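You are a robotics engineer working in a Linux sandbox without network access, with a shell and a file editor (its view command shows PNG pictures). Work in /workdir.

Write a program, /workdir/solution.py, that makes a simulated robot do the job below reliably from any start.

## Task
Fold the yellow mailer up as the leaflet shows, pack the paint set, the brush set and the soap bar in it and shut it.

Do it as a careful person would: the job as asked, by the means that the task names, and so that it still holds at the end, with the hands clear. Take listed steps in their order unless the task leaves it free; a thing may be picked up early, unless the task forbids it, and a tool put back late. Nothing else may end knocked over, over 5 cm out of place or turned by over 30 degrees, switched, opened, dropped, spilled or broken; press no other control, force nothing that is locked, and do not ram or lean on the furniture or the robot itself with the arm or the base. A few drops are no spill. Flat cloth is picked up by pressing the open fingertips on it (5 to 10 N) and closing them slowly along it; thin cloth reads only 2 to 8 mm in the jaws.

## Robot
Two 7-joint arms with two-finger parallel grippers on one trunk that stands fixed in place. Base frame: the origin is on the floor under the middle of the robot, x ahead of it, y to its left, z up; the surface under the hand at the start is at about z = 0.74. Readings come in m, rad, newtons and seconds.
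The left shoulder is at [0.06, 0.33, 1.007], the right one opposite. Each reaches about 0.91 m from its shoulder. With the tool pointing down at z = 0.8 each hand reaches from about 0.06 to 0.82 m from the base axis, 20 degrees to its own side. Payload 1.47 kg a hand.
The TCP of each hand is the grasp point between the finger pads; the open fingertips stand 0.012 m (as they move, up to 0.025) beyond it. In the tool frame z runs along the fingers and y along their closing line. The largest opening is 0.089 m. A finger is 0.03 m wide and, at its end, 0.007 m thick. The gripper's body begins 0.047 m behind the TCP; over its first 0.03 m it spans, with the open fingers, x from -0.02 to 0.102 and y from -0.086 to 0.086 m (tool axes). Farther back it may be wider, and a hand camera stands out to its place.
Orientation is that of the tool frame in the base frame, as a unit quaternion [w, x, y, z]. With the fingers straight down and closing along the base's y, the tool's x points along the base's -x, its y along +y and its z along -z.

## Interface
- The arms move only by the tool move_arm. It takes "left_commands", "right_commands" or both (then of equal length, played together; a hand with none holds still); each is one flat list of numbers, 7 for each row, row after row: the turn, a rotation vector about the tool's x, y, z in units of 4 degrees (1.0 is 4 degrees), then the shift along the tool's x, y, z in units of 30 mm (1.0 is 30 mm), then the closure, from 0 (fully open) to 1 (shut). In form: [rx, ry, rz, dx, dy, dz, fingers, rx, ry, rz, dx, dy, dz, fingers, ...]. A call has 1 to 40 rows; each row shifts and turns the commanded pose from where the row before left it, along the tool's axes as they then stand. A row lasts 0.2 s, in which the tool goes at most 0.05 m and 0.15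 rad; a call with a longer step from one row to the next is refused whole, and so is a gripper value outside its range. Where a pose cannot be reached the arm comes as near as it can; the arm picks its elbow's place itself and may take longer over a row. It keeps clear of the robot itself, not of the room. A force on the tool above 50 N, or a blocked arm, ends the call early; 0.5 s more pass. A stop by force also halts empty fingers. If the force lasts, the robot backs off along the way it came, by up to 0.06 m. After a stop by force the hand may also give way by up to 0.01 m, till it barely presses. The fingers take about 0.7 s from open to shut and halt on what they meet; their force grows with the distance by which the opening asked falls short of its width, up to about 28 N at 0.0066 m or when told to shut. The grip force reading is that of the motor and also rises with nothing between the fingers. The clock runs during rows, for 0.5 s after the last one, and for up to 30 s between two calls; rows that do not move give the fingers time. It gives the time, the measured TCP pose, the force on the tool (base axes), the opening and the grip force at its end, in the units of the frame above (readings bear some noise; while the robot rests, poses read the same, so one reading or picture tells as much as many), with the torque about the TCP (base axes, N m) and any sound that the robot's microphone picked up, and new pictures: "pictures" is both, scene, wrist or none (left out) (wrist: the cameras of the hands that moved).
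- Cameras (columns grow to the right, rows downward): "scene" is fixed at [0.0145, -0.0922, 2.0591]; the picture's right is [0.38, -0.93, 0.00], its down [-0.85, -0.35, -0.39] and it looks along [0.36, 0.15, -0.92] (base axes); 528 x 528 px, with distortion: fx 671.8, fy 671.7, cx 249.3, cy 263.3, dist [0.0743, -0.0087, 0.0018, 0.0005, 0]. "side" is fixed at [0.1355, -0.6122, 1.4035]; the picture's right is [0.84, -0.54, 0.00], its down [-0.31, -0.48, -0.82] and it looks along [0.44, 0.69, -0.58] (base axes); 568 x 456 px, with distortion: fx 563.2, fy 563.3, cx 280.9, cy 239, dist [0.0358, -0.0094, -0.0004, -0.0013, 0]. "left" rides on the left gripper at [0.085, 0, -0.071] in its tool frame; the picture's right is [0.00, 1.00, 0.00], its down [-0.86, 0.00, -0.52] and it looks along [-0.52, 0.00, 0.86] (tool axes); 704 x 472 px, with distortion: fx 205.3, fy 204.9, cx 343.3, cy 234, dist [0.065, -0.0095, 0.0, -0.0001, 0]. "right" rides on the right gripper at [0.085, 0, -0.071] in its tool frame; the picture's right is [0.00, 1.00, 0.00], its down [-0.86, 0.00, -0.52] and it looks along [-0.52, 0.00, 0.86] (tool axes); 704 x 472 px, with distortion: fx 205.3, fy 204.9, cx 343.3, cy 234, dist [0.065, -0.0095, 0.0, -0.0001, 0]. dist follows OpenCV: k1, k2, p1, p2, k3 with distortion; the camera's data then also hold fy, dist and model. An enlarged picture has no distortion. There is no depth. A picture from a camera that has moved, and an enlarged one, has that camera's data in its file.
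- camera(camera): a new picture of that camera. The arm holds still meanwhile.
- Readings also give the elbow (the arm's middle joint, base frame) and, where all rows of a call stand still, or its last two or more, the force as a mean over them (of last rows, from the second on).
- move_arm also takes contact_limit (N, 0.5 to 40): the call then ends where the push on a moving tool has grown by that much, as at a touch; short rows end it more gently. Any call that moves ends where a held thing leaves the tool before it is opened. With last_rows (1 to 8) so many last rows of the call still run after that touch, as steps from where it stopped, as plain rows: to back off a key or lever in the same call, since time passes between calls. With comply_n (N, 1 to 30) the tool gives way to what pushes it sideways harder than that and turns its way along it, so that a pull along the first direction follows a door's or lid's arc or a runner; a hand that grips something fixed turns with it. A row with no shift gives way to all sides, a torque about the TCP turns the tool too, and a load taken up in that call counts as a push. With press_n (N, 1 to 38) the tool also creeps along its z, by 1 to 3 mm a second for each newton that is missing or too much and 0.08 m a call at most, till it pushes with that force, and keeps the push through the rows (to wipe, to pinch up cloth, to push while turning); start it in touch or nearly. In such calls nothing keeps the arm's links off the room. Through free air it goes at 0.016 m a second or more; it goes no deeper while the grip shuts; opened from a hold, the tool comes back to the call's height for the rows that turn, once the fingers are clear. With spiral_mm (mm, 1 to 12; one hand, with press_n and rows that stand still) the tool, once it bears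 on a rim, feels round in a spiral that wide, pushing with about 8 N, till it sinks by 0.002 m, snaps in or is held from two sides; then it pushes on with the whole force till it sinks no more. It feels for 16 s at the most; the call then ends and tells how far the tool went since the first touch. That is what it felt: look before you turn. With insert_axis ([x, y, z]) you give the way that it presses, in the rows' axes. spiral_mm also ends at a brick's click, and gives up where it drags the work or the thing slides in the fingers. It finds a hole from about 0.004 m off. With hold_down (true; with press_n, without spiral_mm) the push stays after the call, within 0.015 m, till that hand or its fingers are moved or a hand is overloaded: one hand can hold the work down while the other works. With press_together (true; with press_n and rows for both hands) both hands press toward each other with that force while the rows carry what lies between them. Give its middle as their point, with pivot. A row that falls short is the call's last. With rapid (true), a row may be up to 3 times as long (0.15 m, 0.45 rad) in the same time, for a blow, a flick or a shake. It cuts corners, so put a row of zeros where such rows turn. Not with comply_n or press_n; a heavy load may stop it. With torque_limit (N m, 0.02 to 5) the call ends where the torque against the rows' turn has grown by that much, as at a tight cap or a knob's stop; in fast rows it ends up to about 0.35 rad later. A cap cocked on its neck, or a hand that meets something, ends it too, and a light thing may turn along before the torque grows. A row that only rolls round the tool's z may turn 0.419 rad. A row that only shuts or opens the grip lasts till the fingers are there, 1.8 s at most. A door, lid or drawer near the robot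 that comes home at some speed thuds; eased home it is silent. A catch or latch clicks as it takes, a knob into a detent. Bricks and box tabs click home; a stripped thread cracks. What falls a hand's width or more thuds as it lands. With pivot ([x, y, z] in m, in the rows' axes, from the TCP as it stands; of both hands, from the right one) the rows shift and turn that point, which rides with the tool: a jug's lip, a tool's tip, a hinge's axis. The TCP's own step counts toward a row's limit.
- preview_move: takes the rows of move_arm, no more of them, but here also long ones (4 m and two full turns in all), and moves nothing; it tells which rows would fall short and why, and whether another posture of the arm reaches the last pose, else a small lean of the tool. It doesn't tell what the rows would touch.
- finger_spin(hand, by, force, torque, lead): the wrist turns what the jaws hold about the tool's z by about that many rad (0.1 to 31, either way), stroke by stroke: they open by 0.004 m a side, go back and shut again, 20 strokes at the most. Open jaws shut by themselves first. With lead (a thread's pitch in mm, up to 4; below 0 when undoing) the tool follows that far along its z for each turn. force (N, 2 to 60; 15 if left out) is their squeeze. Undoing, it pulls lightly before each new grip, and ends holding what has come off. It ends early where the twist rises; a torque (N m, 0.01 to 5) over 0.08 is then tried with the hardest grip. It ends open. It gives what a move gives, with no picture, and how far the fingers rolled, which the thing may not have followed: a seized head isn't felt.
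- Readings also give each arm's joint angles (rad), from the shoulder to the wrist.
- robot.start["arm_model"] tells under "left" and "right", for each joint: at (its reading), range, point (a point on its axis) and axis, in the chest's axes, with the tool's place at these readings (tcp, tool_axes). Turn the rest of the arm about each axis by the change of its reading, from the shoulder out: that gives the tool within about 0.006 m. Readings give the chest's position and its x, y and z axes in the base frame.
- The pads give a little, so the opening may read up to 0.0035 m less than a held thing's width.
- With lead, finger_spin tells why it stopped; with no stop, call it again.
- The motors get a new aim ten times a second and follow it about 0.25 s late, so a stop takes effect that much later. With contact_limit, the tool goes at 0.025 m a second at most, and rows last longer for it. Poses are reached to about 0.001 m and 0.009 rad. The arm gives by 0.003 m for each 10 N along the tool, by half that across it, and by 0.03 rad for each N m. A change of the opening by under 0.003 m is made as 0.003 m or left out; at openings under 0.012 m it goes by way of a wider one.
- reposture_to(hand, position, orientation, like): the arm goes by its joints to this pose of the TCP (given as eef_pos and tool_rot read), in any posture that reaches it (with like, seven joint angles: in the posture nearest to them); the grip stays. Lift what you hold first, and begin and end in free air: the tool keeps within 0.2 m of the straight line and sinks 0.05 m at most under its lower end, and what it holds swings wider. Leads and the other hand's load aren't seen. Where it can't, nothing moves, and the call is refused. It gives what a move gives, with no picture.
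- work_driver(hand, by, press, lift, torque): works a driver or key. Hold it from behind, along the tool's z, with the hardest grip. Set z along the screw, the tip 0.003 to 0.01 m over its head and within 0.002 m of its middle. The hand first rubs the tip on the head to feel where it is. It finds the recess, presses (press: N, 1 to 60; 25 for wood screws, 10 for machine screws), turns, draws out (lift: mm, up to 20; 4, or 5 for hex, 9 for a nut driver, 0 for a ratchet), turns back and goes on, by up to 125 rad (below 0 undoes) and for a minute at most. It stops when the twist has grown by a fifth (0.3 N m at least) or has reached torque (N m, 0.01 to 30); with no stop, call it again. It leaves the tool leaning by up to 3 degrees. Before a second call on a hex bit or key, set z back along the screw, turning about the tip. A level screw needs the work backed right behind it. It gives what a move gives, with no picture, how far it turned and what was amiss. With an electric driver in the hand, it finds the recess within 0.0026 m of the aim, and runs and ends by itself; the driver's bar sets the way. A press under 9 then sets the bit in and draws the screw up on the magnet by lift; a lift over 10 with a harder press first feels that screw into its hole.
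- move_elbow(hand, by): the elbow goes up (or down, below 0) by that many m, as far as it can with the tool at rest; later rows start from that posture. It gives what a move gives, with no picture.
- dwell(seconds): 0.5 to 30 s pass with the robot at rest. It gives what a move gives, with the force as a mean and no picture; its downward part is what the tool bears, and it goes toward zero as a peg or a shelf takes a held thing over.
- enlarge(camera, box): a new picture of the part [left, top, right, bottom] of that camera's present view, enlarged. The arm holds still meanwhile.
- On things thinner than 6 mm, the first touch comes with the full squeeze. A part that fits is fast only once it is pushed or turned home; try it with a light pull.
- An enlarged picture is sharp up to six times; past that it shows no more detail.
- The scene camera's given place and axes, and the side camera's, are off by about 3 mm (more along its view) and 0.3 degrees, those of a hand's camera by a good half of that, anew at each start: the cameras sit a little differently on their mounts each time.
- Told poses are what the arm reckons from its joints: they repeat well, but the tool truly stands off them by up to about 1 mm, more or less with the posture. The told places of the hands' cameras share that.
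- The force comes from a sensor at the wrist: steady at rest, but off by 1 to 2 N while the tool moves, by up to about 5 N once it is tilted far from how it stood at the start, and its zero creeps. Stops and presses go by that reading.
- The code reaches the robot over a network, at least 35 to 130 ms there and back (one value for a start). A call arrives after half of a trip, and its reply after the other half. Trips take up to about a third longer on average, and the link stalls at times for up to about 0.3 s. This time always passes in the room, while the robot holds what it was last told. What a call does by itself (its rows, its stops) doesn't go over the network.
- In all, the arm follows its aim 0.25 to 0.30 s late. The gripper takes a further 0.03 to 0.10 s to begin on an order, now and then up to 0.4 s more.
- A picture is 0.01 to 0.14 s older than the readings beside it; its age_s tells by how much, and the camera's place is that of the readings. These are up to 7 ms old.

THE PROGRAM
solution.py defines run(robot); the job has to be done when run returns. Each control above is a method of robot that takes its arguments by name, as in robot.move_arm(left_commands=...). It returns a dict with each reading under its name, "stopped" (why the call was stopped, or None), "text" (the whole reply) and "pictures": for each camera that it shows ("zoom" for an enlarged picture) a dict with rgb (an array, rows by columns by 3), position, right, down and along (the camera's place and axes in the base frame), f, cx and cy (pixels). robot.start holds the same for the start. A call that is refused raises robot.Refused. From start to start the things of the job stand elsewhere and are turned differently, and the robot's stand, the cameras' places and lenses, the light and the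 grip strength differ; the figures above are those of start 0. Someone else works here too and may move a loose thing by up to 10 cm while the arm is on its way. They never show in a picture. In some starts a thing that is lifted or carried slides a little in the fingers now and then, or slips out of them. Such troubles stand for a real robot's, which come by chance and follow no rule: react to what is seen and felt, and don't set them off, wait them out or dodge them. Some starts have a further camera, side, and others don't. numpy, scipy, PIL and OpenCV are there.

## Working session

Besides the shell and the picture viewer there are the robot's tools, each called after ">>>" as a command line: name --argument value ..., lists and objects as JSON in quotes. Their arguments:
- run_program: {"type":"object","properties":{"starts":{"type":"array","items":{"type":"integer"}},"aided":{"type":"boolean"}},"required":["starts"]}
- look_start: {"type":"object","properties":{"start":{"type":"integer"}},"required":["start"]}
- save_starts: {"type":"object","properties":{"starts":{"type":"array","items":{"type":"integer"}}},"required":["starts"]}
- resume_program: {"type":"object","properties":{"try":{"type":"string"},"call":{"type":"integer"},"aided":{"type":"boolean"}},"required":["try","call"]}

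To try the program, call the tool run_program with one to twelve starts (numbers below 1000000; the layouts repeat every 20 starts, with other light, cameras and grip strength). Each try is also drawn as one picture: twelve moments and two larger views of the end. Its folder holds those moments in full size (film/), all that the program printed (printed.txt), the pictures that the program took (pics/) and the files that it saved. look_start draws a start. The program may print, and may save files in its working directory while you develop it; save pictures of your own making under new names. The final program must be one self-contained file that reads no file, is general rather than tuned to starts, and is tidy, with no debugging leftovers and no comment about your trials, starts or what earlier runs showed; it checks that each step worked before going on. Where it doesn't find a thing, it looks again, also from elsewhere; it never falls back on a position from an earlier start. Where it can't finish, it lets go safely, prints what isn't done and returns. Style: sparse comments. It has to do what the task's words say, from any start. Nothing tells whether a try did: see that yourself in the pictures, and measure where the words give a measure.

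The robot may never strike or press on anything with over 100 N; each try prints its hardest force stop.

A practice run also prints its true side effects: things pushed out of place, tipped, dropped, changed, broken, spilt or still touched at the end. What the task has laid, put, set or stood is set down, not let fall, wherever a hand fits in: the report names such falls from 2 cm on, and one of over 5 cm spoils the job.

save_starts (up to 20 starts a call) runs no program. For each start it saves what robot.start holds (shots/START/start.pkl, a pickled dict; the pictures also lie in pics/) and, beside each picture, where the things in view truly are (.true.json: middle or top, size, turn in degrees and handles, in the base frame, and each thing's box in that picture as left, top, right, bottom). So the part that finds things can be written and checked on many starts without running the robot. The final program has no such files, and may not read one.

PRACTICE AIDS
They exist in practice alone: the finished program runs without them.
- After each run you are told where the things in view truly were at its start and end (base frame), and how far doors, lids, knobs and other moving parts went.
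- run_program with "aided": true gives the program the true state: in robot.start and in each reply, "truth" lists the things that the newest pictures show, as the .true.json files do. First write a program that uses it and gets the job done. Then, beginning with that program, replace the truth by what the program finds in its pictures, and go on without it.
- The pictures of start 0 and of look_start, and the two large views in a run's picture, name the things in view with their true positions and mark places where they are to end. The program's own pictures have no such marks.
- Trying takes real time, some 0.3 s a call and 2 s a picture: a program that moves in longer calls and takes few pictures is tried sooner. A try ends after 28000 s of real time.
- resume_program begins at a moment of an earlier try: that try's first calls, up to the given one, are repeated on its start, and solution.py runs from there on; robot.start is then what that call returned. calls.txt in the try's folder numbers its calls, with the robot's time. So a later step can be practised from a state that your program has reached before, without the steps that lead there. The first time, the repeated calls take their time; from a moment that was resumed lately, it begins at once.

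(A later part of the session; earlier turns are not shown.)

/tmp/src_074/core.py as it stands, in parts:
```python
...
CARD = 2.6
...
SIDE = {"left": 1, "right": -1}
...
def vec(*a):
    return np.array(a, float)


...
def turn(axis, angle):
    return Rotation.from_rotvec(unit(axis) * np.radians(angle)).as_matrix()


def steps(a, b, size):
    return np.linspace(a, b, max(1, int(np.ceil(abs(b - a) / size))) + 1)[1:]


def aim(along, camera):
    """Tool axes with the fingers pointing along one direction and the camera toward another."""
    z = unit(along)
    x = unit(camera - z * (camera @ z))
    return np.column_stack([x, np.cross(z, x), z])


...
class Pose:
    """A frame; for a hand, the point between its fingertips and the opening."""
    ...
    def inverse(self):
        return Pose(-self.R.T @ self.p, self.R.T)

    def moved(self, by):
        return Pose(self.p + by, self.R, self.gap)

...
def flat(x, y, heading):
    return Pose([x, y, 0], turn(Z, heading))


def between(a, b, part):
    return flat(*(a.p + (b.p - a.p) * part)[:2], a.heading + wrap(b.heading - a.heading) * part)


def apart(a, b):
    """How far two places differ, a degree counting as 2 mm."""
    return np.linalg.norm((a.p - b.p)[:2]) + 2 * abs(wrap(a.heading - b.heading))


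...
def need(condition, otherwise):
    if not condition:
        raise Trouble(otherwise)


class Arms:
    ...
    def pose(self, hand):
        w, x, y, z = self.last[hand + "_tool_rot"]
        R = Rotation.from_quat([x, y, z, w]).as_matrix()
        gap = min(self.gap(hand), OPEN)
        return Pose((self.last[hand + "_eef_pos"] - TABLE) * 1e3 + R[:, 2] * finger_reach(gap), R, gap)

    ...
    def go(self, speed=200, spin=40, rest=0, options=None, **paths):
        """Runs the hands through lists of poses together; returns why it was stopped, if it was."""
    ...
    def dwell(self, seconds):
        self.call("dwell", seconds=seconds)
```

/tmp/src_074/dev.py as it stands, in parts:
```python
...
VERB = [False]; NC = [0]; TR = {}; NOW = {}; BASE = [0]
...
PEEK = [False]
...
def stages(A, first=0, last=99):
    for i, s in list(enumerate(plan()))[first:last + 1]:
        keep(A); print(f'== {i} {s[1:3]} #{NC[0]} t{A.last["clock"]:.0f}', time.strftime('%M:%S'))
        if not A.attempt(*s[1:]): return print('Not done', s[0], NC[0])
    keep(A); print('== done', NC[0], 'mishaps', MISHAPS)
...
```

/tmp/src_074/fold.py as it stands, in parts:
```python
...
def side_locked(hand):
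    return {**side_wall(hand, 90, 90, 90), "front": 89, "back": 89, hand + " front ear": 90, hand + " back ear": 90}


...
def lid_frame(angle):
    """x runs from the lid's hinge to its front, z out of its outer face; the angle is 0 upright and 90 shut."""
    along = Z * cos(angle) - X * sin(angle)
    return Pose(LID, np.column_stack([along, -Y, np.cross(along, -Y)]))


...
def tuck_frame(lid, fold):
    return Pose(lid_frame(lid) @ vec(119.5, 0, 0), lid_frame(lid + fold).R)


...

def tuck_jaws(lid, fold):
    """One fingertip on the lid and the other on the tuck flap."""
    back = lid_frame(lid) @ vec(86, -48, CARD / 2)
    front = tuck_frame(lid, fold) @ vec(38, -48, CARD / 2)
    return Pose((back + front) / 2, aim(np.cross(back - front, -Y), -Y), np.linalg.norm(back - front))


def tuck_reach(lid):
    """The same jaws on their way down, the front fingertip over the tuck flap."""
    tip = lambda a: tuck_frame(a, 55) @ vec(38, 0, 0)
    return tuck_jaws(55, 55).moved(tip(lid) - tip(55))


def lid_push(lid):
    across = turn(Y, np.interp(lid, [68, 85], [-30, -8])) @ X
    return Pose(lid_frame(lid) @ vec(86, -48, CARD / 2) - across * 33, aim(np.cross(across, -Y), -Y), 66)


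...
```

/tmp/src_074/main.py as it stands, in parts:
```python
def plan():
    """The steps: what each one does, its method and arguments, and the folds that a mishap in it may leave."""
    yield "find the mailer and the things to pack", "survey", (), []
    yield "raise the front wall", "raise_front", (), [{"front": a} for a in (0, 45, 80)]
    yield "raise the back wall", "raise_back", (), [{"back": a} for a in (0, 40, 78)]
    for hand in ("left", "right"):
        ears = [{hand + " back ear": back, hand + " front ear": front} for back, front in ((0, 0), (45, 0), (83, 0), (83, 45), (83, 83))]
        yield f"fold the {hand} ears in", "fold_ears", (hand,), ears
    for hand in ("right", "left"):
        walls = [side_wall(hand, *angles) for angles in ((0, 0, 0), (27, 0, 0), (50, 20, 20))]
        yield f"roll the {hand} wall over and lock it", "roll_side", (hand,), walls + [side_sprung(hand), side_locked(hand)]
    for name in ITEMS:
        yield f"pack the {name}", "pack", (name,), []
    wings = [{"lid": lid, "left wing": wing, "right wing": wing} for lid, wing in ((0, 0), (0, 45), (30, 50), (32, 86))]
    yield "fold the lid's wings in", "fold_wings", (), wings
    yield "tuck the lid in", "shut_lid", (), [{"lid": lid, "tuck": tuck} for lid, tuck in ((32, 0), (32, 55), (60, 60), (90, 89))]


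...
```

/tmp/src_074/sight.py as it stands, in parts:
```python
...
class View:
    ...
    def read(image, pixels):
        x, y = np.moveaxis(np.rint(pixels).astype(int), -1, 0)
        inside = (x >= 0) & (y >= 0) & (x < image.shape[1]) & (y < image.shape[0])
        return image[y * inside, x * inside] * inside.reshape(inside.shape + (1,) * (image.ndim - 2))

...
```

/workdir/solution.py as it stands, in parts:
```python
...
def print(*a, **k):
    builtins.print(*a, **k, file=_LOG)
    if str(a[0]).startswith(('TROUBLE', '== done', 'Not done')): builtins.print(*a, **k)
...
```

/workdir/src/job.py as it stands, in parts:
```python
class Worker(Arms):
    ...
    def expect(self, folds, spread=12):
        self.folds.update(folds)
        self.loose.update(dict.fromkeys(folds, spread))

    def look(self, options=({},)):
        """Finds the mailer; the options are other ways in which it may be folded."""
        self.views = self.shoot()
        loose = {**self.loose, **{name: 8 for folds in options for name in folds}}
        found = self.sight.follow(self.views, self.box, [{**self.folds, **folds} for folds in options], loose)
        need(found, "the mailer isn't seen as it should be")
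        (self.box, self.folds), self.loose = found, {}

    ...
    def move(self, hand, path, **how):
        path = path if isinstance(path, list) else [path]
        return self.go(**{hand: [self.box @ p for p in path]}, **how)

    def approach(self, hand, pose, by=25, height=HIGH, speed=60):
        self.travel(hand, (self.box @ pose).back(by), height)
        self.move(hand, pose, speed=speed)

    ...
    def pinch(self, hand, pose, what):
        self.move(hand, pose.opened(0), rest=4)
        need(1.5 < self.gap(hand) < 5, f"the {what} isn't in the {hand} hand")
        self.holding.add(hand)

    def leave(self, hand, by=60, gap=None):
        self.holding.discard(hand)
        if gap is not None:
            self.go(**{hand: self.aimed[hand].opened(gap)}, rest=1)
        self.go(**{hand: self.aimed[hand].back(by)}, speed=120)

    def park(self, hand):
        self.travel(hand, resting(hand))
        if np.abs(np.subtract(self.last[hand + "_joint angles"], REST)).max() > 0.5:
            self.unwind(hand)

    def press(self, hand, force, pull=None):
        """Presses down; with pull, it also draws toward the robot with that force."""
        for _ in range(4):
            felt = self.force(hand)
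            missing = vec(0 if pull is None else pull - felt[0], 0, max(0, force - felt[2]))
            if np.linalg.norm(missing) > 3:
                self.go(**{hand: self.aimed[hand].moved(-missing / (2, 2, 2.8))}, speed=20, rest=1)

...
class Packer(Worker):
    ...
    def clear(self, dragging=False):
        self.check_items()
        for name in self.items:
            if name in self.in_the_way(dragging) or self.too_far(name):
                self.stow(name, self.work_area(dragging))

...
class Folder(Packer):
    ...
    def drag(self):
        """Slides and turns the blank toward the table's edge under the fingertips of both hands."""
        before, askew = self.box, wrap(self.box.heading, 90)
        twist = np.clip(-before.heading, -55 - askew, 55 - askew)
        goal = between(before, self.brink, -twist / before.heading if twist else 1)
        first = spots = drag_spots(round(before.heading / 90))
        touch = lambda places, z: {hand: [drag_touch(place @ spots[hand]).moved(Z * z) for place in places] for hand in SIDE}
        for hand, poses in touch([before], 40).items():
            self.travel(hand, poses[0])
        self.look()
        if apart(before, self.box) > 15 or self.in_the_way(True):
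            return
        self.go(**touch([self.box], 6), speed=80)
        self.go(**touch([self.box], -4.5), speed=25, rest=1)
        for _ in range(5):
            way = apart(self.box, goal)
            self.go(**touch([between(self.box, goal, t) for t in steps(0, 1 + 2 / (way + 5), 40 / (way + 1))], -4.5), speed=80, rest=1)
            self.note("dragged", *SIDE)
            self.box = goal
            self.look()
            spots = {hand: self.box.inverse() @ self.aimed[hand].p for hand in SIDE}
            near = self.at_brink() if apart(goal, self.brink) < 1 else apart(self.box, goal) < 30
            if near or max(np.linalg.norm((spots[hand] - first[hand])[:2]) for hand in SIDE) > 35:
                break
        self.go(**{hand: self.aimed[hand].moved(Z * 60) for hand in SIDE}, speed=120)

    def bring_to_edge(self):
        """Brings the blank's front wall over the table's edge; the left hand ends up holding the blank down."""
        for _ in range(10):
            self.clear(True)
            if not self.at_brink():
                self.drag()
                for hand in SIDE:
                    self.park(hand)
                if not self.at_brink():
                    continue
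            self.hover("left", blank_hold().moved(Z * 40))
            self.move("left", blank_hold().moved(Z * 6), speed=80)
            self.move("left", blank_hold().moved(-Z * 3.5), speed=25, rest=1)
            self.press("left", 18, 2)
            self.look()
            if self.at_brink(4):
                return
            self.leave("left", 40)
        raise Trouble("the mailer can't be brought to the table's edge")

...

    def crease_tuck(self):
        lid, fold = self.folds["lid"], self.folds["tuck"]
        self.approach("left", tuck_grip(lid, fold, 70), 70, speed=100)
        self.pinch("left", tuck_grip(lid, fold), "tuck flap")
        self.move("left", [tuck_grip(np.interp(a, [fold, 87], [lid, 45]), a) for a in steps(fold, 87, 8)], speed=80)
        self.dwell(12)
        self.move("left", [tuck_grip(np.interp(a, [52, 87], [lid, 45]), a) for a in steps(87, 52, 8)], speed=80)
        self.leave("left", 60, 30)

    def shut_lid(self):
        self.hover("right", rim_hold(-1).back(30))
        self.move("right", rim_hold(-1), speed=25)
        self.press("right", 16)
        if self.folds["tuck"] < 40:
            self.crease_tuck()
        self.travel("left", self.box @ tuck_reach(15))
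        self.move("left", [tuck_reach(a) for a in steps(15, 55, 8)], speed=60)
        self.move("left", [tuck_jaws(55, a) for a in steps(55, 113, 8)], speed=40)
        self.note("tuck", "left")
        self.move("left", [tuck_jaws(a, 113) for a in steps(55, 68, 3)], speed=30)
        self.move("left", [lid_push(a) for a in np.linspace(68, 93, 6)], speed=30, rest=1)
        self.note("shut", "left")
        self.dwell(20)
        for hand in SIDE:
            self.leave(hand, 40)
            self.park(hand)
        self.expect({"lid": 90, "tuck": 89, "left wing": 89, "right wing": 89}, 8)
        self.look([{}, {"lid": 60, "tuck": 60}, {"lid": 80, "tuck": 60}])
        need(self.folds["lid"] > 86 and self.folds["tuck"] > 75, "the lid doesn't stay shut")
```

View /tmp/a.png

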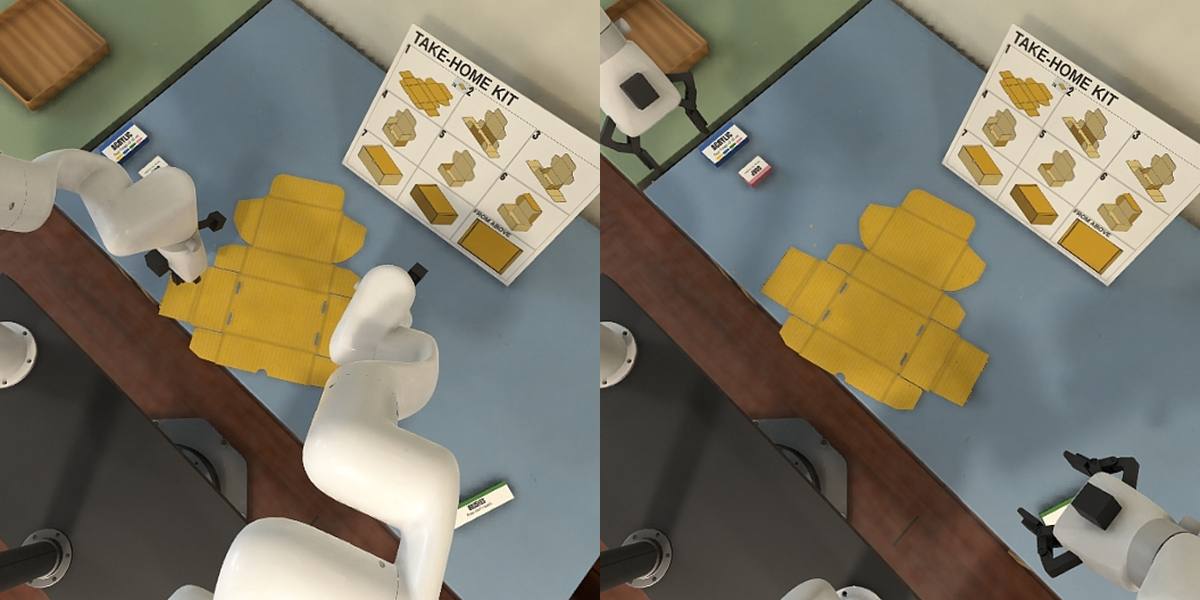

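```bash
cd /workdir; python3 - <<'E'
def sub(f,a,b):
    s=open(f).read(); assert s.count(a)==1,(f,a,s.count(a)); open(f,'w').write(s.replace(a,b))
sub('src/job.py','''            way = apart(self.box, goal)
            self.go(**touch([between(self.box, goal, t) for t in steps(0, 1 + 2 / (way + 5), 40 / (way + 1))], -4.5), speed=80, rest=1)
            self.note("dragged", *SIDE)
            self.box = goal
''','''            # The fingertips slip a little, so a stroke must be short enough to keep them on the card.
            way = apart(self.box, goal) + 1
            places = [between(self.box, goal, t) for t in steps(0, min(1 + 2 / (way + 4), 120 / way), 40 / way)]
            self.go(**touch(places, -4.5), speed=80, rest=1)
            self.note("dragged", *SIDE)
            self.box = places[-1]
''')
sub('src/job.py','''        for _ in range(10):
            self.clear(True)''','''        for _ in range(14):
            self.clear(True)''')
sub('src/job.py','''    def crease_tuck(self):
''','''    def reopen_lid(self):
        """Lifts the lid by a tuck flap that has stayed outside."""
        lid, fold = self.folds["lid"], self.folds["tuck"]
        self.approach("left", tuck_lift(lid, fold, 24), 70)
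        self.pinch("left", tuck_lift(lid, fold), "tuck flap")
        self.move("left", [tuck_lift(a, fold) for a in steps(lid, 34, 6)], speed=60)
        self.note("lifted", "left")
        self.leave("left", 60, 30)
        self.park("left")
        self.expect({"lid": 40})
        self.look()
        need(self.folds["lid"] < 58, "the lid doesn't open again")

    def crease_tuck(self):
''')
sub('src/job.py','''        self.press("right", 16)
        if self.folds["tuck"] < 40:
''','''        self.press("right", 20, 2)
        if self.folds["lid"] > 58 and self.folds["tuck"] < 75:
            self.reopen_lid()
        if self.folds["tuck"] < 40:
''')
sub('src/job.py','steps(55, 113, 8)','steps(55, 122, 8)')
sub('src/job.py','tuck_jaws(a, 113)','tuck_jaws(a, 122)')
sub('src/job.py','''[{}, {"lid": 60, "tuck": 60}, {"lid": 80, "tuck": 60}]''','''[{}, {"lid": 60, "tuck": 60}, {"lid": 76, "tuck": 48}]''')
sub('src/main.py','''((32, 0), (32, 55), (60, 60), (90, 89))''','''((32, 0), (32, 55), (60, 60), (76, 48), (90, 89))''')
sub('src/fold.py','''def tuck_jaws(lid, fold):
''','''def tuck_lift(lid, fold, gap=0):
    """A grip near the tuck flap's end; open, the inner finger stays close to the flap and clear of the front wall."""
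    return tuck_frame(lid, fold) @ Pose([42, -60, gap / 5], aim(Y + X * 0.2, -X), gap)


def tuck_jaws(lid, fold):
''')
E
./mk <<'E'
def trial(A):
    PEEK[0] = True
    p = A.pose('left'); b = Pose(p.p, p.R) @ tuck_reach(15).inverse(); A.box = flat(*b.p[:2], b.heading)
    A.folds.update({**side_locked('left'), **side_locked('right'), 'left wing': 88, 'right wing': 88, 'lid': 76, 'tuck': 48})
    n = lambda tag: A.note(tag, 'left', 'right')
    A.move("left", [tuck_reach(a) for a in steps(15, 55, 8)], speed=60)
    A.move("left", [tuck_jaws(55, a) for a in steps(55, 106, 8)], speed=40); n('106')
    A.move("left", [tuck_jaws(a, 106) for a in steps(55, 68, 3)], speed=30); n('68')
    A.move("left", [lid_push(a) for a in np.linspace(68, 93, 6)], speed=30, rest=1); n('shut')
    A.dwell(20)
    for hand in SIDE:
        A.leave(hand, 40); A.park(hand)
    A.expect({"lid": 90, "tuck": 89, "left wing": 89, "right wing": 89}, 8)
    A.look([{}, {"lid": 60, "tuck": 60}, {"lid": 76, "tuck": 48}])
    VERB[0] = True
    stages(A, 11)
E
```

```text
(no output)
```

>>> resume_program --try "074_start63" --call 367 --aided true

```text
start 63: the program ran to its end; ended at 906 s after 60 calls; force stops 0; side effects: none; picture: runs/077_start63/film.png
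truly, at the start (base frame, m): yellow mailer middle [0.495, 0.018, 0.741], turned -100.0 degrees; paint set middle [0.428, 0.251, 0.749], turned 168.0 degrees; yellow mailer inside top [0.499, 0.018, 0.743], turned -100.0 degrees; brush set middle [0.632, -0.39, 0.748], turned 110.0 degrees; soap bar middle [0.57, 0.439, 0.749], turned -48.0 degrees; yellow mailer right inner wall middle [0.46, -0.173, 0.741], turned to 0.0 degrees (shut 90.0, open 0.0); yellow mailer right wall top middle [0.466, -0.139, 0.741], turned to 0.0 degrees (shut 90.0, open 0.0); yellow mailer right outer wall middle [0.472, -0.105, 0.741], turned to 0.0 degrees (shut 90.0, open 0.0); yellow mailer right front ear middle [0.384, -0.081, 0.741], turned to -0.0 degrees (shut 90.0, open 0.0); yellow mailer left front ear middle [0.426, 0.15, 0.741], turned to -0.0 degrees (shut 90.0, open 0.0); yellow mailer left inner wall middle [0.53, 0.209, 0.741], turned to 0.0 degrees (shut 90.0, open 0.0); yellow mailer left wall top middle [0.524, 0.176, 0.741], turned to 0.0 degrees (shut 90.0, open 0.0); yellow mailer right back ear middle [0.564, -0.114, 0.741], turned to 0.0 degrees (shut 90.0, open 0.0); yellow mailer left outer wall middle [0.517, 0.141, 0.741], turned to 0.0 degrees (shut 90.0, open 0.0); yellow mailer front wall middle [0.404, 0.035, 0.741], turned to 0.0 degrees (shut 90.0, open 0.0); yellow mailer left back ear middle [0.606, 0.117, 0.741], turned to 0.0 degrees (shut 90.0, open 0.0)
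truly, at the end (base frame, m): yellow mailer left wall top middle [0.509, 0.096, 0.804], turned to 92.9 degrees (shut 90.0, open 0.0); yellow mailer right wall top middle [0.529, -0.083, 0.804], turned to 92.8 degrees (shut 90.0, open 0.0); yellow mailer left outer wall middle [0.508, 0.099, 0.773], turned to 89.6 degrees (shut 90.0, open 0.0); yellow mailer left inner wall middle [0.509, 0.092, 0.773], turned to 86.4 degrees (shut 90.0, open 0.0); yellow mailer right outer wall middle [0.529, -0.087, 0.773], turned to 89.6 degrees (shut 90.0, open 0.0); yellow mailer right inner wall middle [0.528, -0.08, 0.773], turned to 86.6 degrees (shut 90.0, open 0.0); yellow mailer lid middle [0.519, 0.006, 0.802], turned to 91.5 degrees (shut 90.0, open 0.0)
truly, parts that move: yellow mailer right inner wall turns from 90 (shut) to 0 (open) degrees: 0 at the start, 0 to 86.6 on the way, 86.6 at the end; yellow mailer right wall top turns from 90 (shut) to 0 (open) degrees: 0 at the start, 0 to 92.8 on the way, 92.8 at the end; yellow mailer right outer wall turns from 90 (shut) to 0 (open) degrees: 0 at the start, 0 to 90.4 on the way, 89.6 at the end; yellow mailer right front ear turns from 90 (shut) to 0 (open) degrees: -0 at the start, -0 to -0 on the way, -0 at the end; yellow mailer left front ear turns from 90 (shut) to 0 (open) degrees: -0 at the start, -0 to 89.5 on the way, 89.5 at the end; yellow mailer left inner wall turns from 90 (shut) to 0 (open) degrees: 0 at the start, 0 to 86.4 on the way, 86.4 at the end; yellow mailer left wall top turns from 90 (shut) to 0 (open) degrees: 0 at the start, 0 to 92.9 on the way, 92.9 at the end; yellow mailer right back ear turns from 90 (shut) to 0 (open) degrees: 0 at the start, 0 to 0 on the way, 0 at the end
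== done 60 mishaps []
```

```bash
cd /workdir; sed -E 's/ (l|r)(be|fe|i|o|t):[0-9./]+//g; s/TAB.*//' runs/077_start63/log.txt | cut -c1-220
```

```text
   106 #5 l [-30.8  48.4 105.6] g45.2 F[-2.9  1.9  3.3] r [   1.9 -103.5   60.9] g89.2 F[-0.7  0.  10. ] [528.   1.   0.] back:90.9 front:89.5 lw:88.2 lid:57.4 rw:88.2 tuck:96.7 
   68 #9 l [-38.6  47.3  84.6] g45.2 F[-3.   1.   3.3] r [   2.2 -103.6   60.9] g89.2 F[-0.3  0.2  9.3] [529.   1.   0.] back:90.8 front:90.8 lid:69.3 rw:88.5 tuck:93.7 
   shut #13 l [-53.   47.7  62.6] g67.7 F[ 1.3  4.2 11.2] r [   2.2 -103.6   60.9] g89.2 F[-0.5 -0.1  9.7] [529.   1.   0.] back:91.2 front:90.8 lid:86.7 rw:88.9 tuck:44.0 
  look #21 0.85 [529.1   3.7  -0.2] err [ 1.1  2.7 -0.2]  lid:70 tuck:42
== 11 ('shut_lid', ()) #21 t825 54:58
 #22 t829 r [ 529.2 -109.8   90.1] e[ 0.6 -0.1 -0.4] a0.3 F[-0.2  0.1  0.5] g88.7 
  look #25 0.85 [528.    2.1   0.1] err [0.  1.1 0.1]  lid:70 tuck:42
 #26 t830 r [ 529.  -111.4   90.5] e[ 0.7 -0.2 -0. ] a0.4 F[-0.1  0.1  0.4] g88.7 
 #27 t832 r [ 529.4 -101.9   62.7] e[ 1.2 -0.1  0.7] a0.2 F[-0.2 -0.4  1.9] g88.7 
 #28 t834 r [ 529.4 -101.5   62.2] e[2.3 0.2 6.6] a0.4 F[-2.8 -1.4 12.5] g89.2 
 #29 t834 r [ 529.2 -101.    62.2] e[4.4 0.7 9.3] a0.6 F[-1.5 -1.4 14.9] g89.2 
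 #30 t836 r [ 528.4 -101.2   61.7] e[ 5.3  0.5 10.6] a0.7 F[ 0.2 -1.  16.6] g89.6 
 #31 t837 r [ 528.3 -101.    61.6] e[ 6.1  0.7 11.7] a0.8 F[-0.1 -1.3 18.4] g89.6 
 #32 t842 l [447.9 131.1  90.2] e[-0.   0.5 -0.8] a0.3 F[-0.4  0.9  1.3] g23.6 
 #33 t844 l [435.6  62.1  83.8] e[-0.3  0.1 -0.6] a0.1 F[-0.4  0.6  1.1] g23.6 
 #34 t846 l [436.4  62.   80.4] e[-1.6  0.2  0.1] a0.4 F[-3.9  2.   3.6] g3.2 
 #35 t849 l [480.4  62.2 171.9] e[-0.8  0.3  0.3] a0.3 F[-2.7  2.3  3. ] g2.7 
   lifted #37 l [-47.5  60.2 171.9] g2.7 F[-2.7  2.3  3. ] [529.   1.   0.] back:87.9 front:90.6 lw:85.8 lid:36.4 rw:86.8 tuck:44.8 
 #38 t851 l [481.2  62.3 170.9] e[-0.1  0.2 -0.5] a0.3 F[-0.4  0.8  1.2] g29.9 
 #39 t852 l [493.  121.2 169.4] e[0.2 0.3 0.1] a0.3 F[-0.3  0.8  0.8] g29.9 
 #40 t856 l [400.4 370.6 264.8] e[ 0.4  0.6 -0.2] a0.3 F[-0.3  0.5  0.8] g88.7 
  look #43 0.85 [527.7   1.9   0.5] err [-0.3  0.9  0.5]  lw:86/89 lid:37 rw:86 tuck:45
 #44 t862 l [554.5  50.  191.7] e[ 0.6 -0.1  0.7] a0.1 F[-0.3  0.8  1.6] g65.6 
 #45 t865 l [486.4  49.9 117.7] e[-0.5  0.4 -0.4] a0.1 F[-0.4  0.7  1.2] g65.6 
 #46 t868 l [501.5  49.6 104.6] e[-1.7  0.1 -0.2] a0.5 F[-3.6  1.1  2.7] g37.6 
   tuck #48 l [-25.8  48.  104.6] g37.6 F[-3.6  1.1  2.7] [529.   1.   0.] back:88.5 front:90.6 lw:88.2 lid:59.5 rw:88.8 tuck:115.0 
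 #49 t870 l [493.4  49.3  84.2] e[-2.9 -0.  -0.3] a0.6 F[-3.6  0.1  1.7] g37.6 
 #50 t872 l [470.3  49.7  58.4] e[0.2 0.5 1.6] a0.4 F[-1.1  1.8  5.4] g66.8 
   shut #52 l [-56.9  48.4  58.4] g66.8 F[-1.1  1.8  5.4] [518.   6.   6.] back:90.4 front:89.1 lw:89.0 lid:91.5 rw:89.0 tuck:88.0 
 #54 t894 l [464.7  49.9  95.6] e[ 0.1  0.7 -0.5] a0.3 F[-0.5  0.6  0.8] g66.0 
 #55 t901 l [400.7 371.  264.1] e[ 0.7  1.2 -0.7] a0.2 F[-0.5  0.6  1.3] g88.1 
 #56 t902 r [ 522.6 -114.5   87.4] e[ 0.5 -0.1 -0.5] a0.2 F[-0.4  0.   0.3] g88.7 
 #57 t905 r [ 401.6 -370.9  264.9] e[ 1.6 -0.9 -0.1] a0.5 F[-0.4  0.3  0.3] g88.7 
  look #60 0.79 [519.2   8.    6.3] err [0.2 2.  0.3] 
== done 60 mishaps []
```

```bash
cd /workdir; python3 - <<'E'
def sub(f,a,b):
    s=open(f).read(); assert s.count(a)==1,(f,a,s.count(a)); open(f,'w').write(s.replace(a,b))
sub('src/fold.py','''def lid_push(lid):
    across = turn(Y, np.interp(lid, [68, 85], [-30, -8])) @ X
    return Pose(lid_frame(lid) @ vec(86, -48, CARD / 2) - across * 33, aim(np.cross(across, -Y), -Y), 66)
''','''def lid_push(lid, gap=66):
    across = turn(Y, np.interp(lid, [68, 85], [-24, -8])) @ X
    return Pose(lid_frame(lid) @ vec(86, -48, CARD / 2) - across * gap / 2, aim(np.cross(across, -Y), -Y), gap)
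''')
sub('src/job.py','[lid_push(a) for a in np.linspace(68, 93, 6)]','[lid_push(68, 44)] + [lid_push(a) for a in np.linspace(68, 93, 6)]')
E
./mk <<'E'
def trial(A):
    PEEK[0] = True
    p = A.pose('left'); b = Pose(p.p, p.R) @ tuck_reach(15).inverse(); A.box = flat(*b.p[:2], b.heading)
    n = lambda tag: A.note(tag, 'left', 'right')
    A.aimed['right'] = A.aimed['right'].moved(-Z * 6); A.go(right=A.aimed['right'].moved(-Z * 0.5), speed=20); A.press('right', 20, 2); n('held')
    A.move("left", [tuck_reach(a) for a in steps(15, 55, 8)], speed=60)
    A.move("left", [tuck_jaws(55, a) for a in steps(55, 122, 8)], speed=40); n('122')
    A.move("left", [tuck_jaws(a, 122) for a in steps(55, 68, 3)], speed=30); n('68')
    A.move("left", lid_push(68, 44), speed=30); n('44')
    A.move("left", lid_push(68), speed=30); n('66')
    A.move("left", [lid_push(a) for a in np.linspace(68, 93, 6)[1:]], speed=30, rest=1); n('shut')
    A.dwell(20)
    for hand in SIDE:
        A.leave(hand, 40); A.park(hand)
    A.dwell(30); A.dwell(30); n('end')
E
```

```text
(no output)
```

>>> resume_program --try "074_start63" --call 367 --aided true

```text
start 63: the program ran to its end; ended at 895 s after 39 calls; force stops 0; side effects: none; picture: runs/078_start63/film.png
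truly, at the start (base frame, m): yellow mailer middle [0.495, 0.018, 0.741], turned -100.0 degrees; paint set middle [0.428, 0.251, 0.749], turned 168.0 degrees; yellow mailer inside top [0.499, 0.018, 0.743], turned -100.0 degrees; brush set middle [0.632, -0.39, 0.748], turned 110.0 degrees; soap bar middle [0.57, 0.439, 0.749], turned -48.0 degrees; yellow mailer right inner wall middle [0.46, -0.173, 0.741], turned to 0.0 degrees (shut 90.0, open 0.0); yellow mailer right wall top middle [0.466, -0.139, 0.741], turned to 0.0 degrees (shut 90.0, open 0.0); yellow mailer right outer wall middle [0.472, -0.105, 0.741], turned to 0.0 degrees (shut 90.0, open 0.0); yellow mailer right front ear middle [0.384, -0.081, 0.741], turned to -0.0 degrees (shut 90.0, open 0.0); yellow mailer left front ear middle [0.426, 0.15, 0.741], turned to -0.0 degrees (shut 90.0, open 0.0); yellow mailer left inner wall middle [0.53, 0.209, 0.741], turned to 0.0 degrees (shut 90.0, open 0.0); yellow mailer left wall top middle [0.524, 0.176, 0.741], turned to 0.0 degrees (shut 90.0, open 0.0); yellow mailer right back ear middle [0.564, -0.114, 0.741], turned to 0.0 degrees (shut 90.0, open 0.0); yellow mailer left outer wall middle [0.517, 0.141, 0.741], turned to 0.0 degrees (shut 90.0, open 0.0); yellow mailer front wall middle [0.404, 0.035, 0.741], turned to 0.0 degrees (shut 90.0, open 0.0); yellow mailer left back ear middle [0.606, 0.117, 0.741], turned to 0.0 degrees (shut 90.0, open 0.0)
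truly, at the end (base frame, m): yellow mailer left wall top middle [0.524, 0.09, 0.804], turned to 94.9 degrees (shut 90.0, open 0.0); yellow mailer right wall top middle [0.526, -0.09, 0.804], turned to 94.9 degrees (shut 90.0, open 0.0); yellow mailer left outer wall middle [0.524, 0.094, 0.773], turned to 89.6 degrees (shut 90.0, open 0.0); yellow mailer right outer wall middle [0.526, -0.093, 0.773], turned to 89.6 degrees (shut 90.0, open 0.0); yellow mailer left inner wall middle [0.524, 0.087, 0.773], turned to 85.5 degrees (shut 90.0, open 0.0); yellow mailer right inner wall middle [0.526, -0.087, 0.773], turned to 85.5 degrees (shut 90.0, open 0.0)
truly, parts that move: yellow mailer right inner wall turns from 90 (shut) to 0 (open) degrees: 0 at the start, 0 to 86.6 on the way, 85.5 at the end; yellow mailer right wall top turns from 90 (shut) to 0 (open) degrees: 0 at the start, 0 to 94.9 on the way, 94.9 at the end; yellow mailer right outer wall turns from 90 (shut) to 0 (open) degrees: 0 at the start, 0 to 89.6 on the way, 89.6 at the end; yellow mailer right front ear turns from 90 (shut) to 0 (open) degrees: -0 at the start, -0 to -0 on the way, -0 at the end; yellow mailer left front ear turns from 90 (shut) to 0 (open) degrees: -0 at the start, -0 to 89.5 on the way, 89.5 at the end; yellow mailer left inner wall turns from 90 (shut) to 0 (open) degrees: 0 at the start, 0 to 86.4 on the way, 85.5 at the end; yellow mailer left wall top turns from 90 (shut) to 0 (open) degrees: 0 at the start, 0 to 95 on the way, 94.9 at the end; yellow mailer right back ear turns from 90 (shut) to 0 (open) degrees: 0 at the start, 0 to 0 on the way, 0 at the end
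```

```bash
cd /workdir; sed -E 's/ (l|r)(be|fe|i|o|t):[0-9./]+//g; s/TAB.*//' runs/078_start63/log.txt | cut -c1-220
```

```text
 #4 t787 r [ 524.1 -105.    60.5] e[ 3.4 -0.1 11.5] a0.7 F[ 0.  -0.5 17.6] g89.6 
 #5 t788 r [ 523.6 -105.    60.3] e[ 3.9 -0.1 12.2] a0.9 F[-0.1 -0.7 19.3] g89.9 
   held #8 l [ 26.2  47.8 191.4] g64.8 F[-0.3  0.4  1. ] r [  -1.8 -103.4   60.3] g89.9 F[-0.1 -0.7 19.3] [525.   1.   1.] back:90.2 front:89.5 lw:83.9 lid:30.5 rw:84.0 tuck:50.5 
   122 #13 l [-26.1  46.7 105. ] g37.6 F[-4.   1.4  3.8] r [  -2.1 -103.3   60.1] g89.9 F[-0.4 -0.6 19. ] [525.   1.   1.] back:90.3 front:89.5 lid:56.4 rw:87.9 tuck:117.0 
   68 #17 l [-32.7  46.6  85. ] g38.1 F[-2.2 -1.1  3. ] r [  -2.1 -103.3   60.1] g89.9 F[-0.5 -0.5 18.8] [525.   1.   1.] back:90.3 front:89.5 lw:87.9 lid:67.7 rw:87.9 tuck:117.3 
   44 #21 l [-38.2  47.9  88. ] g45.2 F[-0.4  0.6  1.2] r [  -2.1 -103.2   60.1] g89.9 F[-0.9 -0.7 19.1] [525.   1.   1.] back:90.4 front:89.5 lw:87.9 lid:67.7 rw:87.9 tuck:102.7 
   66 #25 l [-48.1  48.3  83.8] g66.5 F[-0.4  0.7  1.1] r [  -2.1 -103.2   60.1] g89.9 F[-0.9 -0.8 19.1] [525.   1.   1.] back:90.4 front:89.5 lid:67.7 rw:87.9 tuck:102.7 
   shut #29 l [-57.2  47.1  57.6] g66.8 F[-0.8  1.5  4.4] r [  -2.1 -103.2   60.1] g89.9 F[-0.8 -0.6 19. ] [525.   1.   1.] back:90.7 front:89.5 lid:91.5 rw:87.9 tuck:88.1 
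   end #39 l [-117.6  373.6  262.9] g88.4 F[-0.5  0.9  1.2] r [-131.8 -364.9  267.2] g88.7 F[-0.3 -0.1  0.5] [525.   0.   1.] rw:87.9 
```

```bash
cd /workdir; python3 - <<'E'
from PIL import Image
import glob
f=sorted(glob.glob('runs/078_start63/pics/*.png'))[-3:]; print(f)
W=Image.new('RGB',(1440,400))
for i,x in enumerate(f):
    im=Image.open(x).convert('RGB'); box=(200,210,368,350) if 'scene' in x else (260,100,440,250)
    W.paste(im.crop(box).resize((480,400),Image.LANCZOS),(480*i,0))
W.save('/tmp/a.png')
E
./mkfinal; cp solution.py /tmp/final_079.py; rm -rf /tmp/src_079; cp -r src /tmp/src_079
```

```text
['runs/078_start63/pics/454_scene.png', 'runs/078_start63/pics/455_left.png', 'runs/078_start63/pics/456_right.png']
1426 lines
```

View /tmp/a.png

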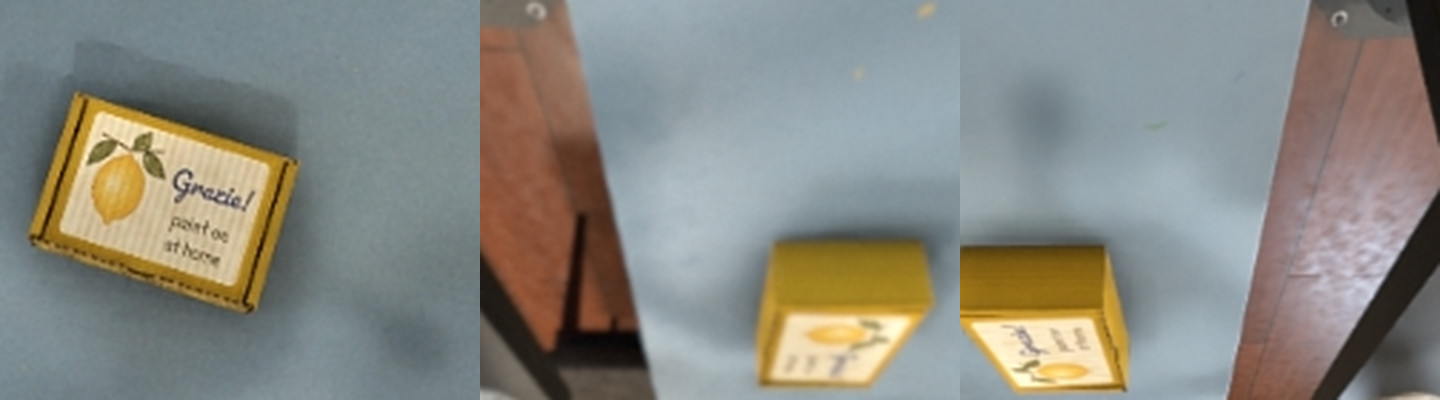

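>>> run_program --starts '[60,61,64,65,67,69,71,73,75,77,83,86]'

```text
start 60: the program ran to its end; ended at 1142 s after 505 calls; force stops 0; side effects: none; picture: runs/079_start60/film.png
truly, at the start (base frame, m): yellow mailer middle [0.45, 0.025, 0.741], turned -92.0 degrees; paint set middle [0.398, 0.343, 0.749], turned -175.0 degrees; yellow mailer inside top [0.454, 0.025, 0.743], turned -92.0 degrees; brush set middle [0.649, -0.24, 0.748], turned -14.0 degrees; soap bar middle [0.6, 0.2, 0.749], turned 167.0 degrees; yellow mailer right wall top middle [0.445, -0.135, 0.741], turned to 0.0 degrees (shut 90.0, open 0.0); yellow mailer right outer wall middle [0.446, -0.1, 0.741], turned to 0.0 degrees (shut 90.0, open 0.0); yellow mailer right inner wall middle [0.444, -0.169, 0.741], turned to 0.0 degrees (shut 90.0, open 0.0); yellow mailer right front ear middle [0.354, -0.089, 0.741], turned to -0.0 degrees (shut 90.0, open 0.0); yellow mailer right back ear middle [0.538, -0.095, 0.741], turned to 0.0 degrees (shut 90.0, open 0.0); yellow mailer left inner wall middle [0.455, 0.219, 0.741], turned to 0.0 degrees (shut 90.0, open 0.0); yellow mailer left wall top middle [0.454, 0.185, 0.741], turned to 0.0 degrees (shut 90.0, open 0.0); yellow mailer left front ear middle [0.361, 0.145, 0.741], turned to -0.0 degrees (shut 90.0, open 0.0); yellow mailer left outer wall middle [0.453, 0.15, 0.741], turned to 0.0 degrees (shut 90.0, open 0.0); yellow mailer front wall middle [0.357, 0.028, 0.741], turned to 0.0 degrees (shut 90.0, open 0.0); yellow mailer back wall middle [0.543, 0.022, 0.741], turned to -0.0 degrees (shut 90.0, open 0.0)
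truly, at the end (base frame, m): yellow mailer middle [0.556, 0.004, 0.741], turned -99.0 degrees; paint set middle [0.561, 0.022, 0.752], turned -9.0 degrees; yellow mailer inside top [0.56, 0.003, 0.743], turned -99.0 degrees; brush set middle [0.544, 0.003, 0.769], turned 80.0 degrees; soap bar middle [0.538, -0.044, 0.752], turned -10.0 degrees; yellow mailer right wall top middle [0.541, -0.085, 0.804], turned to 94.3 degrees (shut 90.0, open 0.0); yellow mailer left wall top middle [0.571, 0.093, 0.804], turned to 93.8 degrees (shut 90.0, open 0.0); yellow mailer left front ear middle [0.537, 0.099, 0.772], turned to 89.5 degrees (shut 90.0, open 0.0); yellow mailer right front ear middle [0.508, -0.079, 0.772], turned to 89.5 degrees (shut 90.0, open 0.0); yellow mailer right outer wall middle [0.541, -0.088, 0.773], turned to 89.6 degrees (shut 90.0, open 0.0); yellow mailer right lid wing middle [0.543, -0.078, 0.779], turned to 88.4 degrees (shut 90.0, open 0.0); yellow mailer right inner wall middle [0.542, -0.081, 0.773], turned to 85.7 degrees (shut 90.0, open 0.0); yellow mailer left outer wall middle [0.571, 0.096, 0.773], turned to 89.6 degrees (shut 90.0, open 0.0); yellow mailer left lid wing middle [0.57, 0.085, 0.779], turned to 89.0 degrees (shut 90.0, open 0.0); yellow mailer left inner wall middle [0.57, 0.089, 0.773], turned to 85.5 degrees (shut 90.0, open 0.0); yellow mailer right back ear middle [0.575, -0.09, 0.772], turned to 89.6 degrees (shut 90.0, open 0.0)
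truly, parts that move: yellow mailer right wall top turns from 90 (shut) to 0 (open) degrees: 0 at the start, -0.1 to 98.2 on the way, 94.3 at the end; yellow mailer right outer wall turns from 90 (shut) to 0 (open) degrees: 0 at the start, 0 to 93.2 on the way, 89.6 at the end; yellow mailer right inner wall turns from 90 (shut) to 0 (open) degrees: 0 at the start, 0 to 108.8 on the way, 85.7 at the end; yellow mailer right front ear turns from 90 (shut) to 0 (open) degrees: -0 at the start, -0.1 to 149.7 on the way, 89.5 at the end; yellow mailer right back ear turns from 90 (shut) to 0 (open) degrees: 0 at the start, -1.3 to 151.8 on the way, 89.6 at the end; yellow mailer left inner wall turns from 90 (shut) to 0 (open) degrees: 0 at the start, 0 to 109.5 on the way, 85.5 at the end; yellow mailer left wall top turns from 90 (shut) to 0 (open) degrees: 0 at the start, 0 to 99.6 on the way, 93.8 at the end; yellow mailer left front ear turns from 90 (shut) to 0 (open) degrees: -0 at the start, -0.1 to 150.3 on the way, 89.5 at the end
shut lid: the lid doesn't stay shut
shut lid: the lid doesn't stay shut
shut lid: the lid doesn't stay shut
The mailer is packed and shut.

start 61: the program ran to its end; ended at 993 s after 467 calls; force stops 0; side effects: none; picture: runs/079_start61/film.png
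truly, at the start (base frame, m): yellow mailer middle [0.512, -0.016, 0.741], turned -117.0 degrees; paint set middle [0.595, 0.305, 0.749], turned 62.0 degrees; yellow mailer inside top [0.515, -0.018, 0.743], turned -117.0 degrees; brush set middle [0.532, -0.291, 0.748], turned -118.0 degrees; soap bar middle [0.406, 0.406, 0.749], turned 18.0 degrees; yellow mailer right wall top middle [0.44, -0.159, 0.741], turned to 0.0 degrees (shut 90.0, open 0.0); yellow mailer right inner wall middle [0.424, -0.189, 0.741], turned to 0.0 degrees (shut 90.0, open 0.0); yellow mailer right outer wall middle [0.455, -0.128, 0.741], turned to 0.0 degrees (shut 90.0, open 0.0); yellow mailer right front ear middle [0.377, -0.08, 0.741], turned to -0.0 degrees (shut 90.0, open 0.0); yellow mailer right back ear middle [0.541, -0.162, 0.741], turned to 0.0 degrees (shut 90.0, open 0.0); yellow mailer left front ear middle [0.482, 0.13, 0.741], turned to -0.0 degrees (shut 90.0, open 0.0); yellow mailer left inner wall middle [0.599, 0.158, 0.741], turned to 0.0 degrees (shut 90.0, open 0.0); yellow mailer left wall top middle [0.583, 0.127, 0.741], turned to 0.0 degrees (shut 90.0, open 0.0); yellow mailer front wall middle [0.429, 0.026, 0.741], turned to 0.0 degrees (shut 90.0, open 0.0); yellow mailer back wall middle [0.595, -0.058, 0.741], turned to -0.0 degrees (shut 90.0, open 0.0); yellow mailer right lid wing middle [0.63, -0.193, 0.741], turned to 0.0 degrees (shut 90.0, open 0.0)
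truly, at the end (base frame, m): yellow mailer middle [0.539, 0.0, 0.741], turned -93.0 degrees; paint set middle [0.54, 0.018, 0.752], turned 177.0 degrees; yellow mailer inside top [0.543, 0.0, 0.743], turned -93.0 degrees; brush set middle [0.526, -0.004, 0.769], turned 86.0 degrees; soap bar middle [0.525, -0.051, 0.752], turned 176.0 degrees; yellow mailer right wall top middle [0.535, -0.09, 0.804], turned to 94.6 degrees (shut 90.0, open 0.0); yellow mailer left wall top middle [0.543, 0.09, 0.804], turned to 93.7 degrees (shut 90.0, open 0.0); yellow mailer right front ear middle [0.5, -0.089, 0.772], turned to 89.5 degrees (shut 90.0, open 0.0); yellow mailer left front ear middle [0.509, 0.091, 0.772], turned to 89.5 degrees (shut 90.0, open 0.0); yellow mailer right outer wall middle [0.534, -0.094, 0.773], turned to 89.6 degrees (shut 90.0, open 0.0); yellow mailer left outer wall middle [0.543, 0.093, 0.773], turned to 89.6 degrees (shut 90.0, open 0.0); yellow mailer right lid wing middle [0.536, -0.083, 0.779], turned to 88.2 degrees (shut 90.0, open 0.0); yellow mailer right inner wall middle [0.535, -0.087, 0.773], turned to 85.5 degrees (shut 90.0, open 0.0); yellow mailer left lid wing middle [0.543, 0.082, 0.779], turned to 89.0 degrees (shut 90.0, open 0.0); yellow mailer left inner wall middle [0.543, 0.086, 0.773], turned to 85.6 degrees (shut 90.0, open 0.0); yellow mailer right back ear middle [0.568, -0.092, 0.771], turned to 89.6 degrees (shut 90.0, open 0.0)
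truly, parts that move: yellow mailer right wall top turns from 90 (shut) to 0 (open) degrees: 0 at the start, -0.1 to 98.2 on the way, 94.6 at the end; yellow mailer right inner wall turns from 90 (shut) to 0 (open) degrees: 0 at the start, 0 to 110.7 on the way, 85.5 at the end; yellow mailer right outer wall turns from 90 (shut) to 0 (open) degrees: 0 at the start, 0 to 92.8 on the way, 89.6 at the end; yellow mailer right front ear turns from 90 (shut) to 0 (open) degrees: -0 at the start, -0.7 to 148.6 on the way, 89.5 at the end; yellow mailer right back ear turns from 90 (shut) to 0 (open) degrees: 0 at the start, -1.3 to 152.5 on the way, 89.6 at the end; yellow mailer left front ear turns from 90 (shut) to 0 (open) degrees: -0 at the start, -0.7 to 151.7 on the way, 89.5 at the end; yellow mailer left inner wall turns from 90 (shut) to 0 (open) degrees: 0 at the start, 0 to 109.2 on the way, 85.6 at the end; yellow mailer left wall top turns from 90 (shut) to 0 (open) degrees: 0 at the start, -0.1 to 98.4 on the way, 93.7 at the end
shut lid: the lid doesn't stay shut
The mailer is packed and shut.

start 64: the program ran to its end; ended at 904 s after 430 calls; force stops 0; side effects: none; picture: runs/079_start64/film.png
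truly, at the start (base frame, m): yellow mailer middle [0.56, 0.035, 0.741], turned -83.0 degrees; paint set middle [0.449, 0.276, 0.749], turned -112.0 degrees; yellow mailer inside top [0.564, 0.036, 0.743], turned -83.0 degrees; brush set middle [0.511, -0.328, 0.748], turned 131.0 degrees; soap bar middle [0.559, 0.423, 0.749], turned 40.0 degrees; yellow mailer left front ear middle [0.455, 0.141, 0.741], turned to -0.0 degrees (shut 90.0, open 0.0); yellow mailer left inner wall middle [0.537, 0.228, 0.741], turned to 0.0 degrees (shut 90.0, open 0.0); yellow mailer left wall top middle [0.541, 0.194, 0.741], turned to 0.0 degrees (shut 90.0, open 0.0); yellow mailer left outer wall middle [0.545, 0.159, 0.741], turned to 0.0 degrees (shut 90.0, open 0.0); yellow mailer right front ear middle [0.482, -0.092, 0.741], turned to -0.0 degrees (shut 90.0, open 0.0); yellow mailer front wall middle [0.467, 0.024, 0.741], turned to 0.0 degrees (shut 90.0, open 0.0); yellow mailer right outer wall middle [0.574, -0.089, 0.741], turned to 0.0 degrees (shut 90.0, open 0.0); yellow mailer right wall top middle [0.578, -0.124, 0.741], turned to 0.0 degrees (shut 90.0, open 0.0); yellow mailer right inner wall middle [0.582, -0.158, 0.741], turned to 0.0 degrees (shut 90.0, open 0.0); yellow mailer left back ear middle [0.637, 0.162, 0.741], turned to 0.0 degrees (shut 90.0, open 0.0); yellow mailer right back ear middle [0.664, -0.071, 0.741], turned to 0.0 degrees (shut 90.0, open 0.0)
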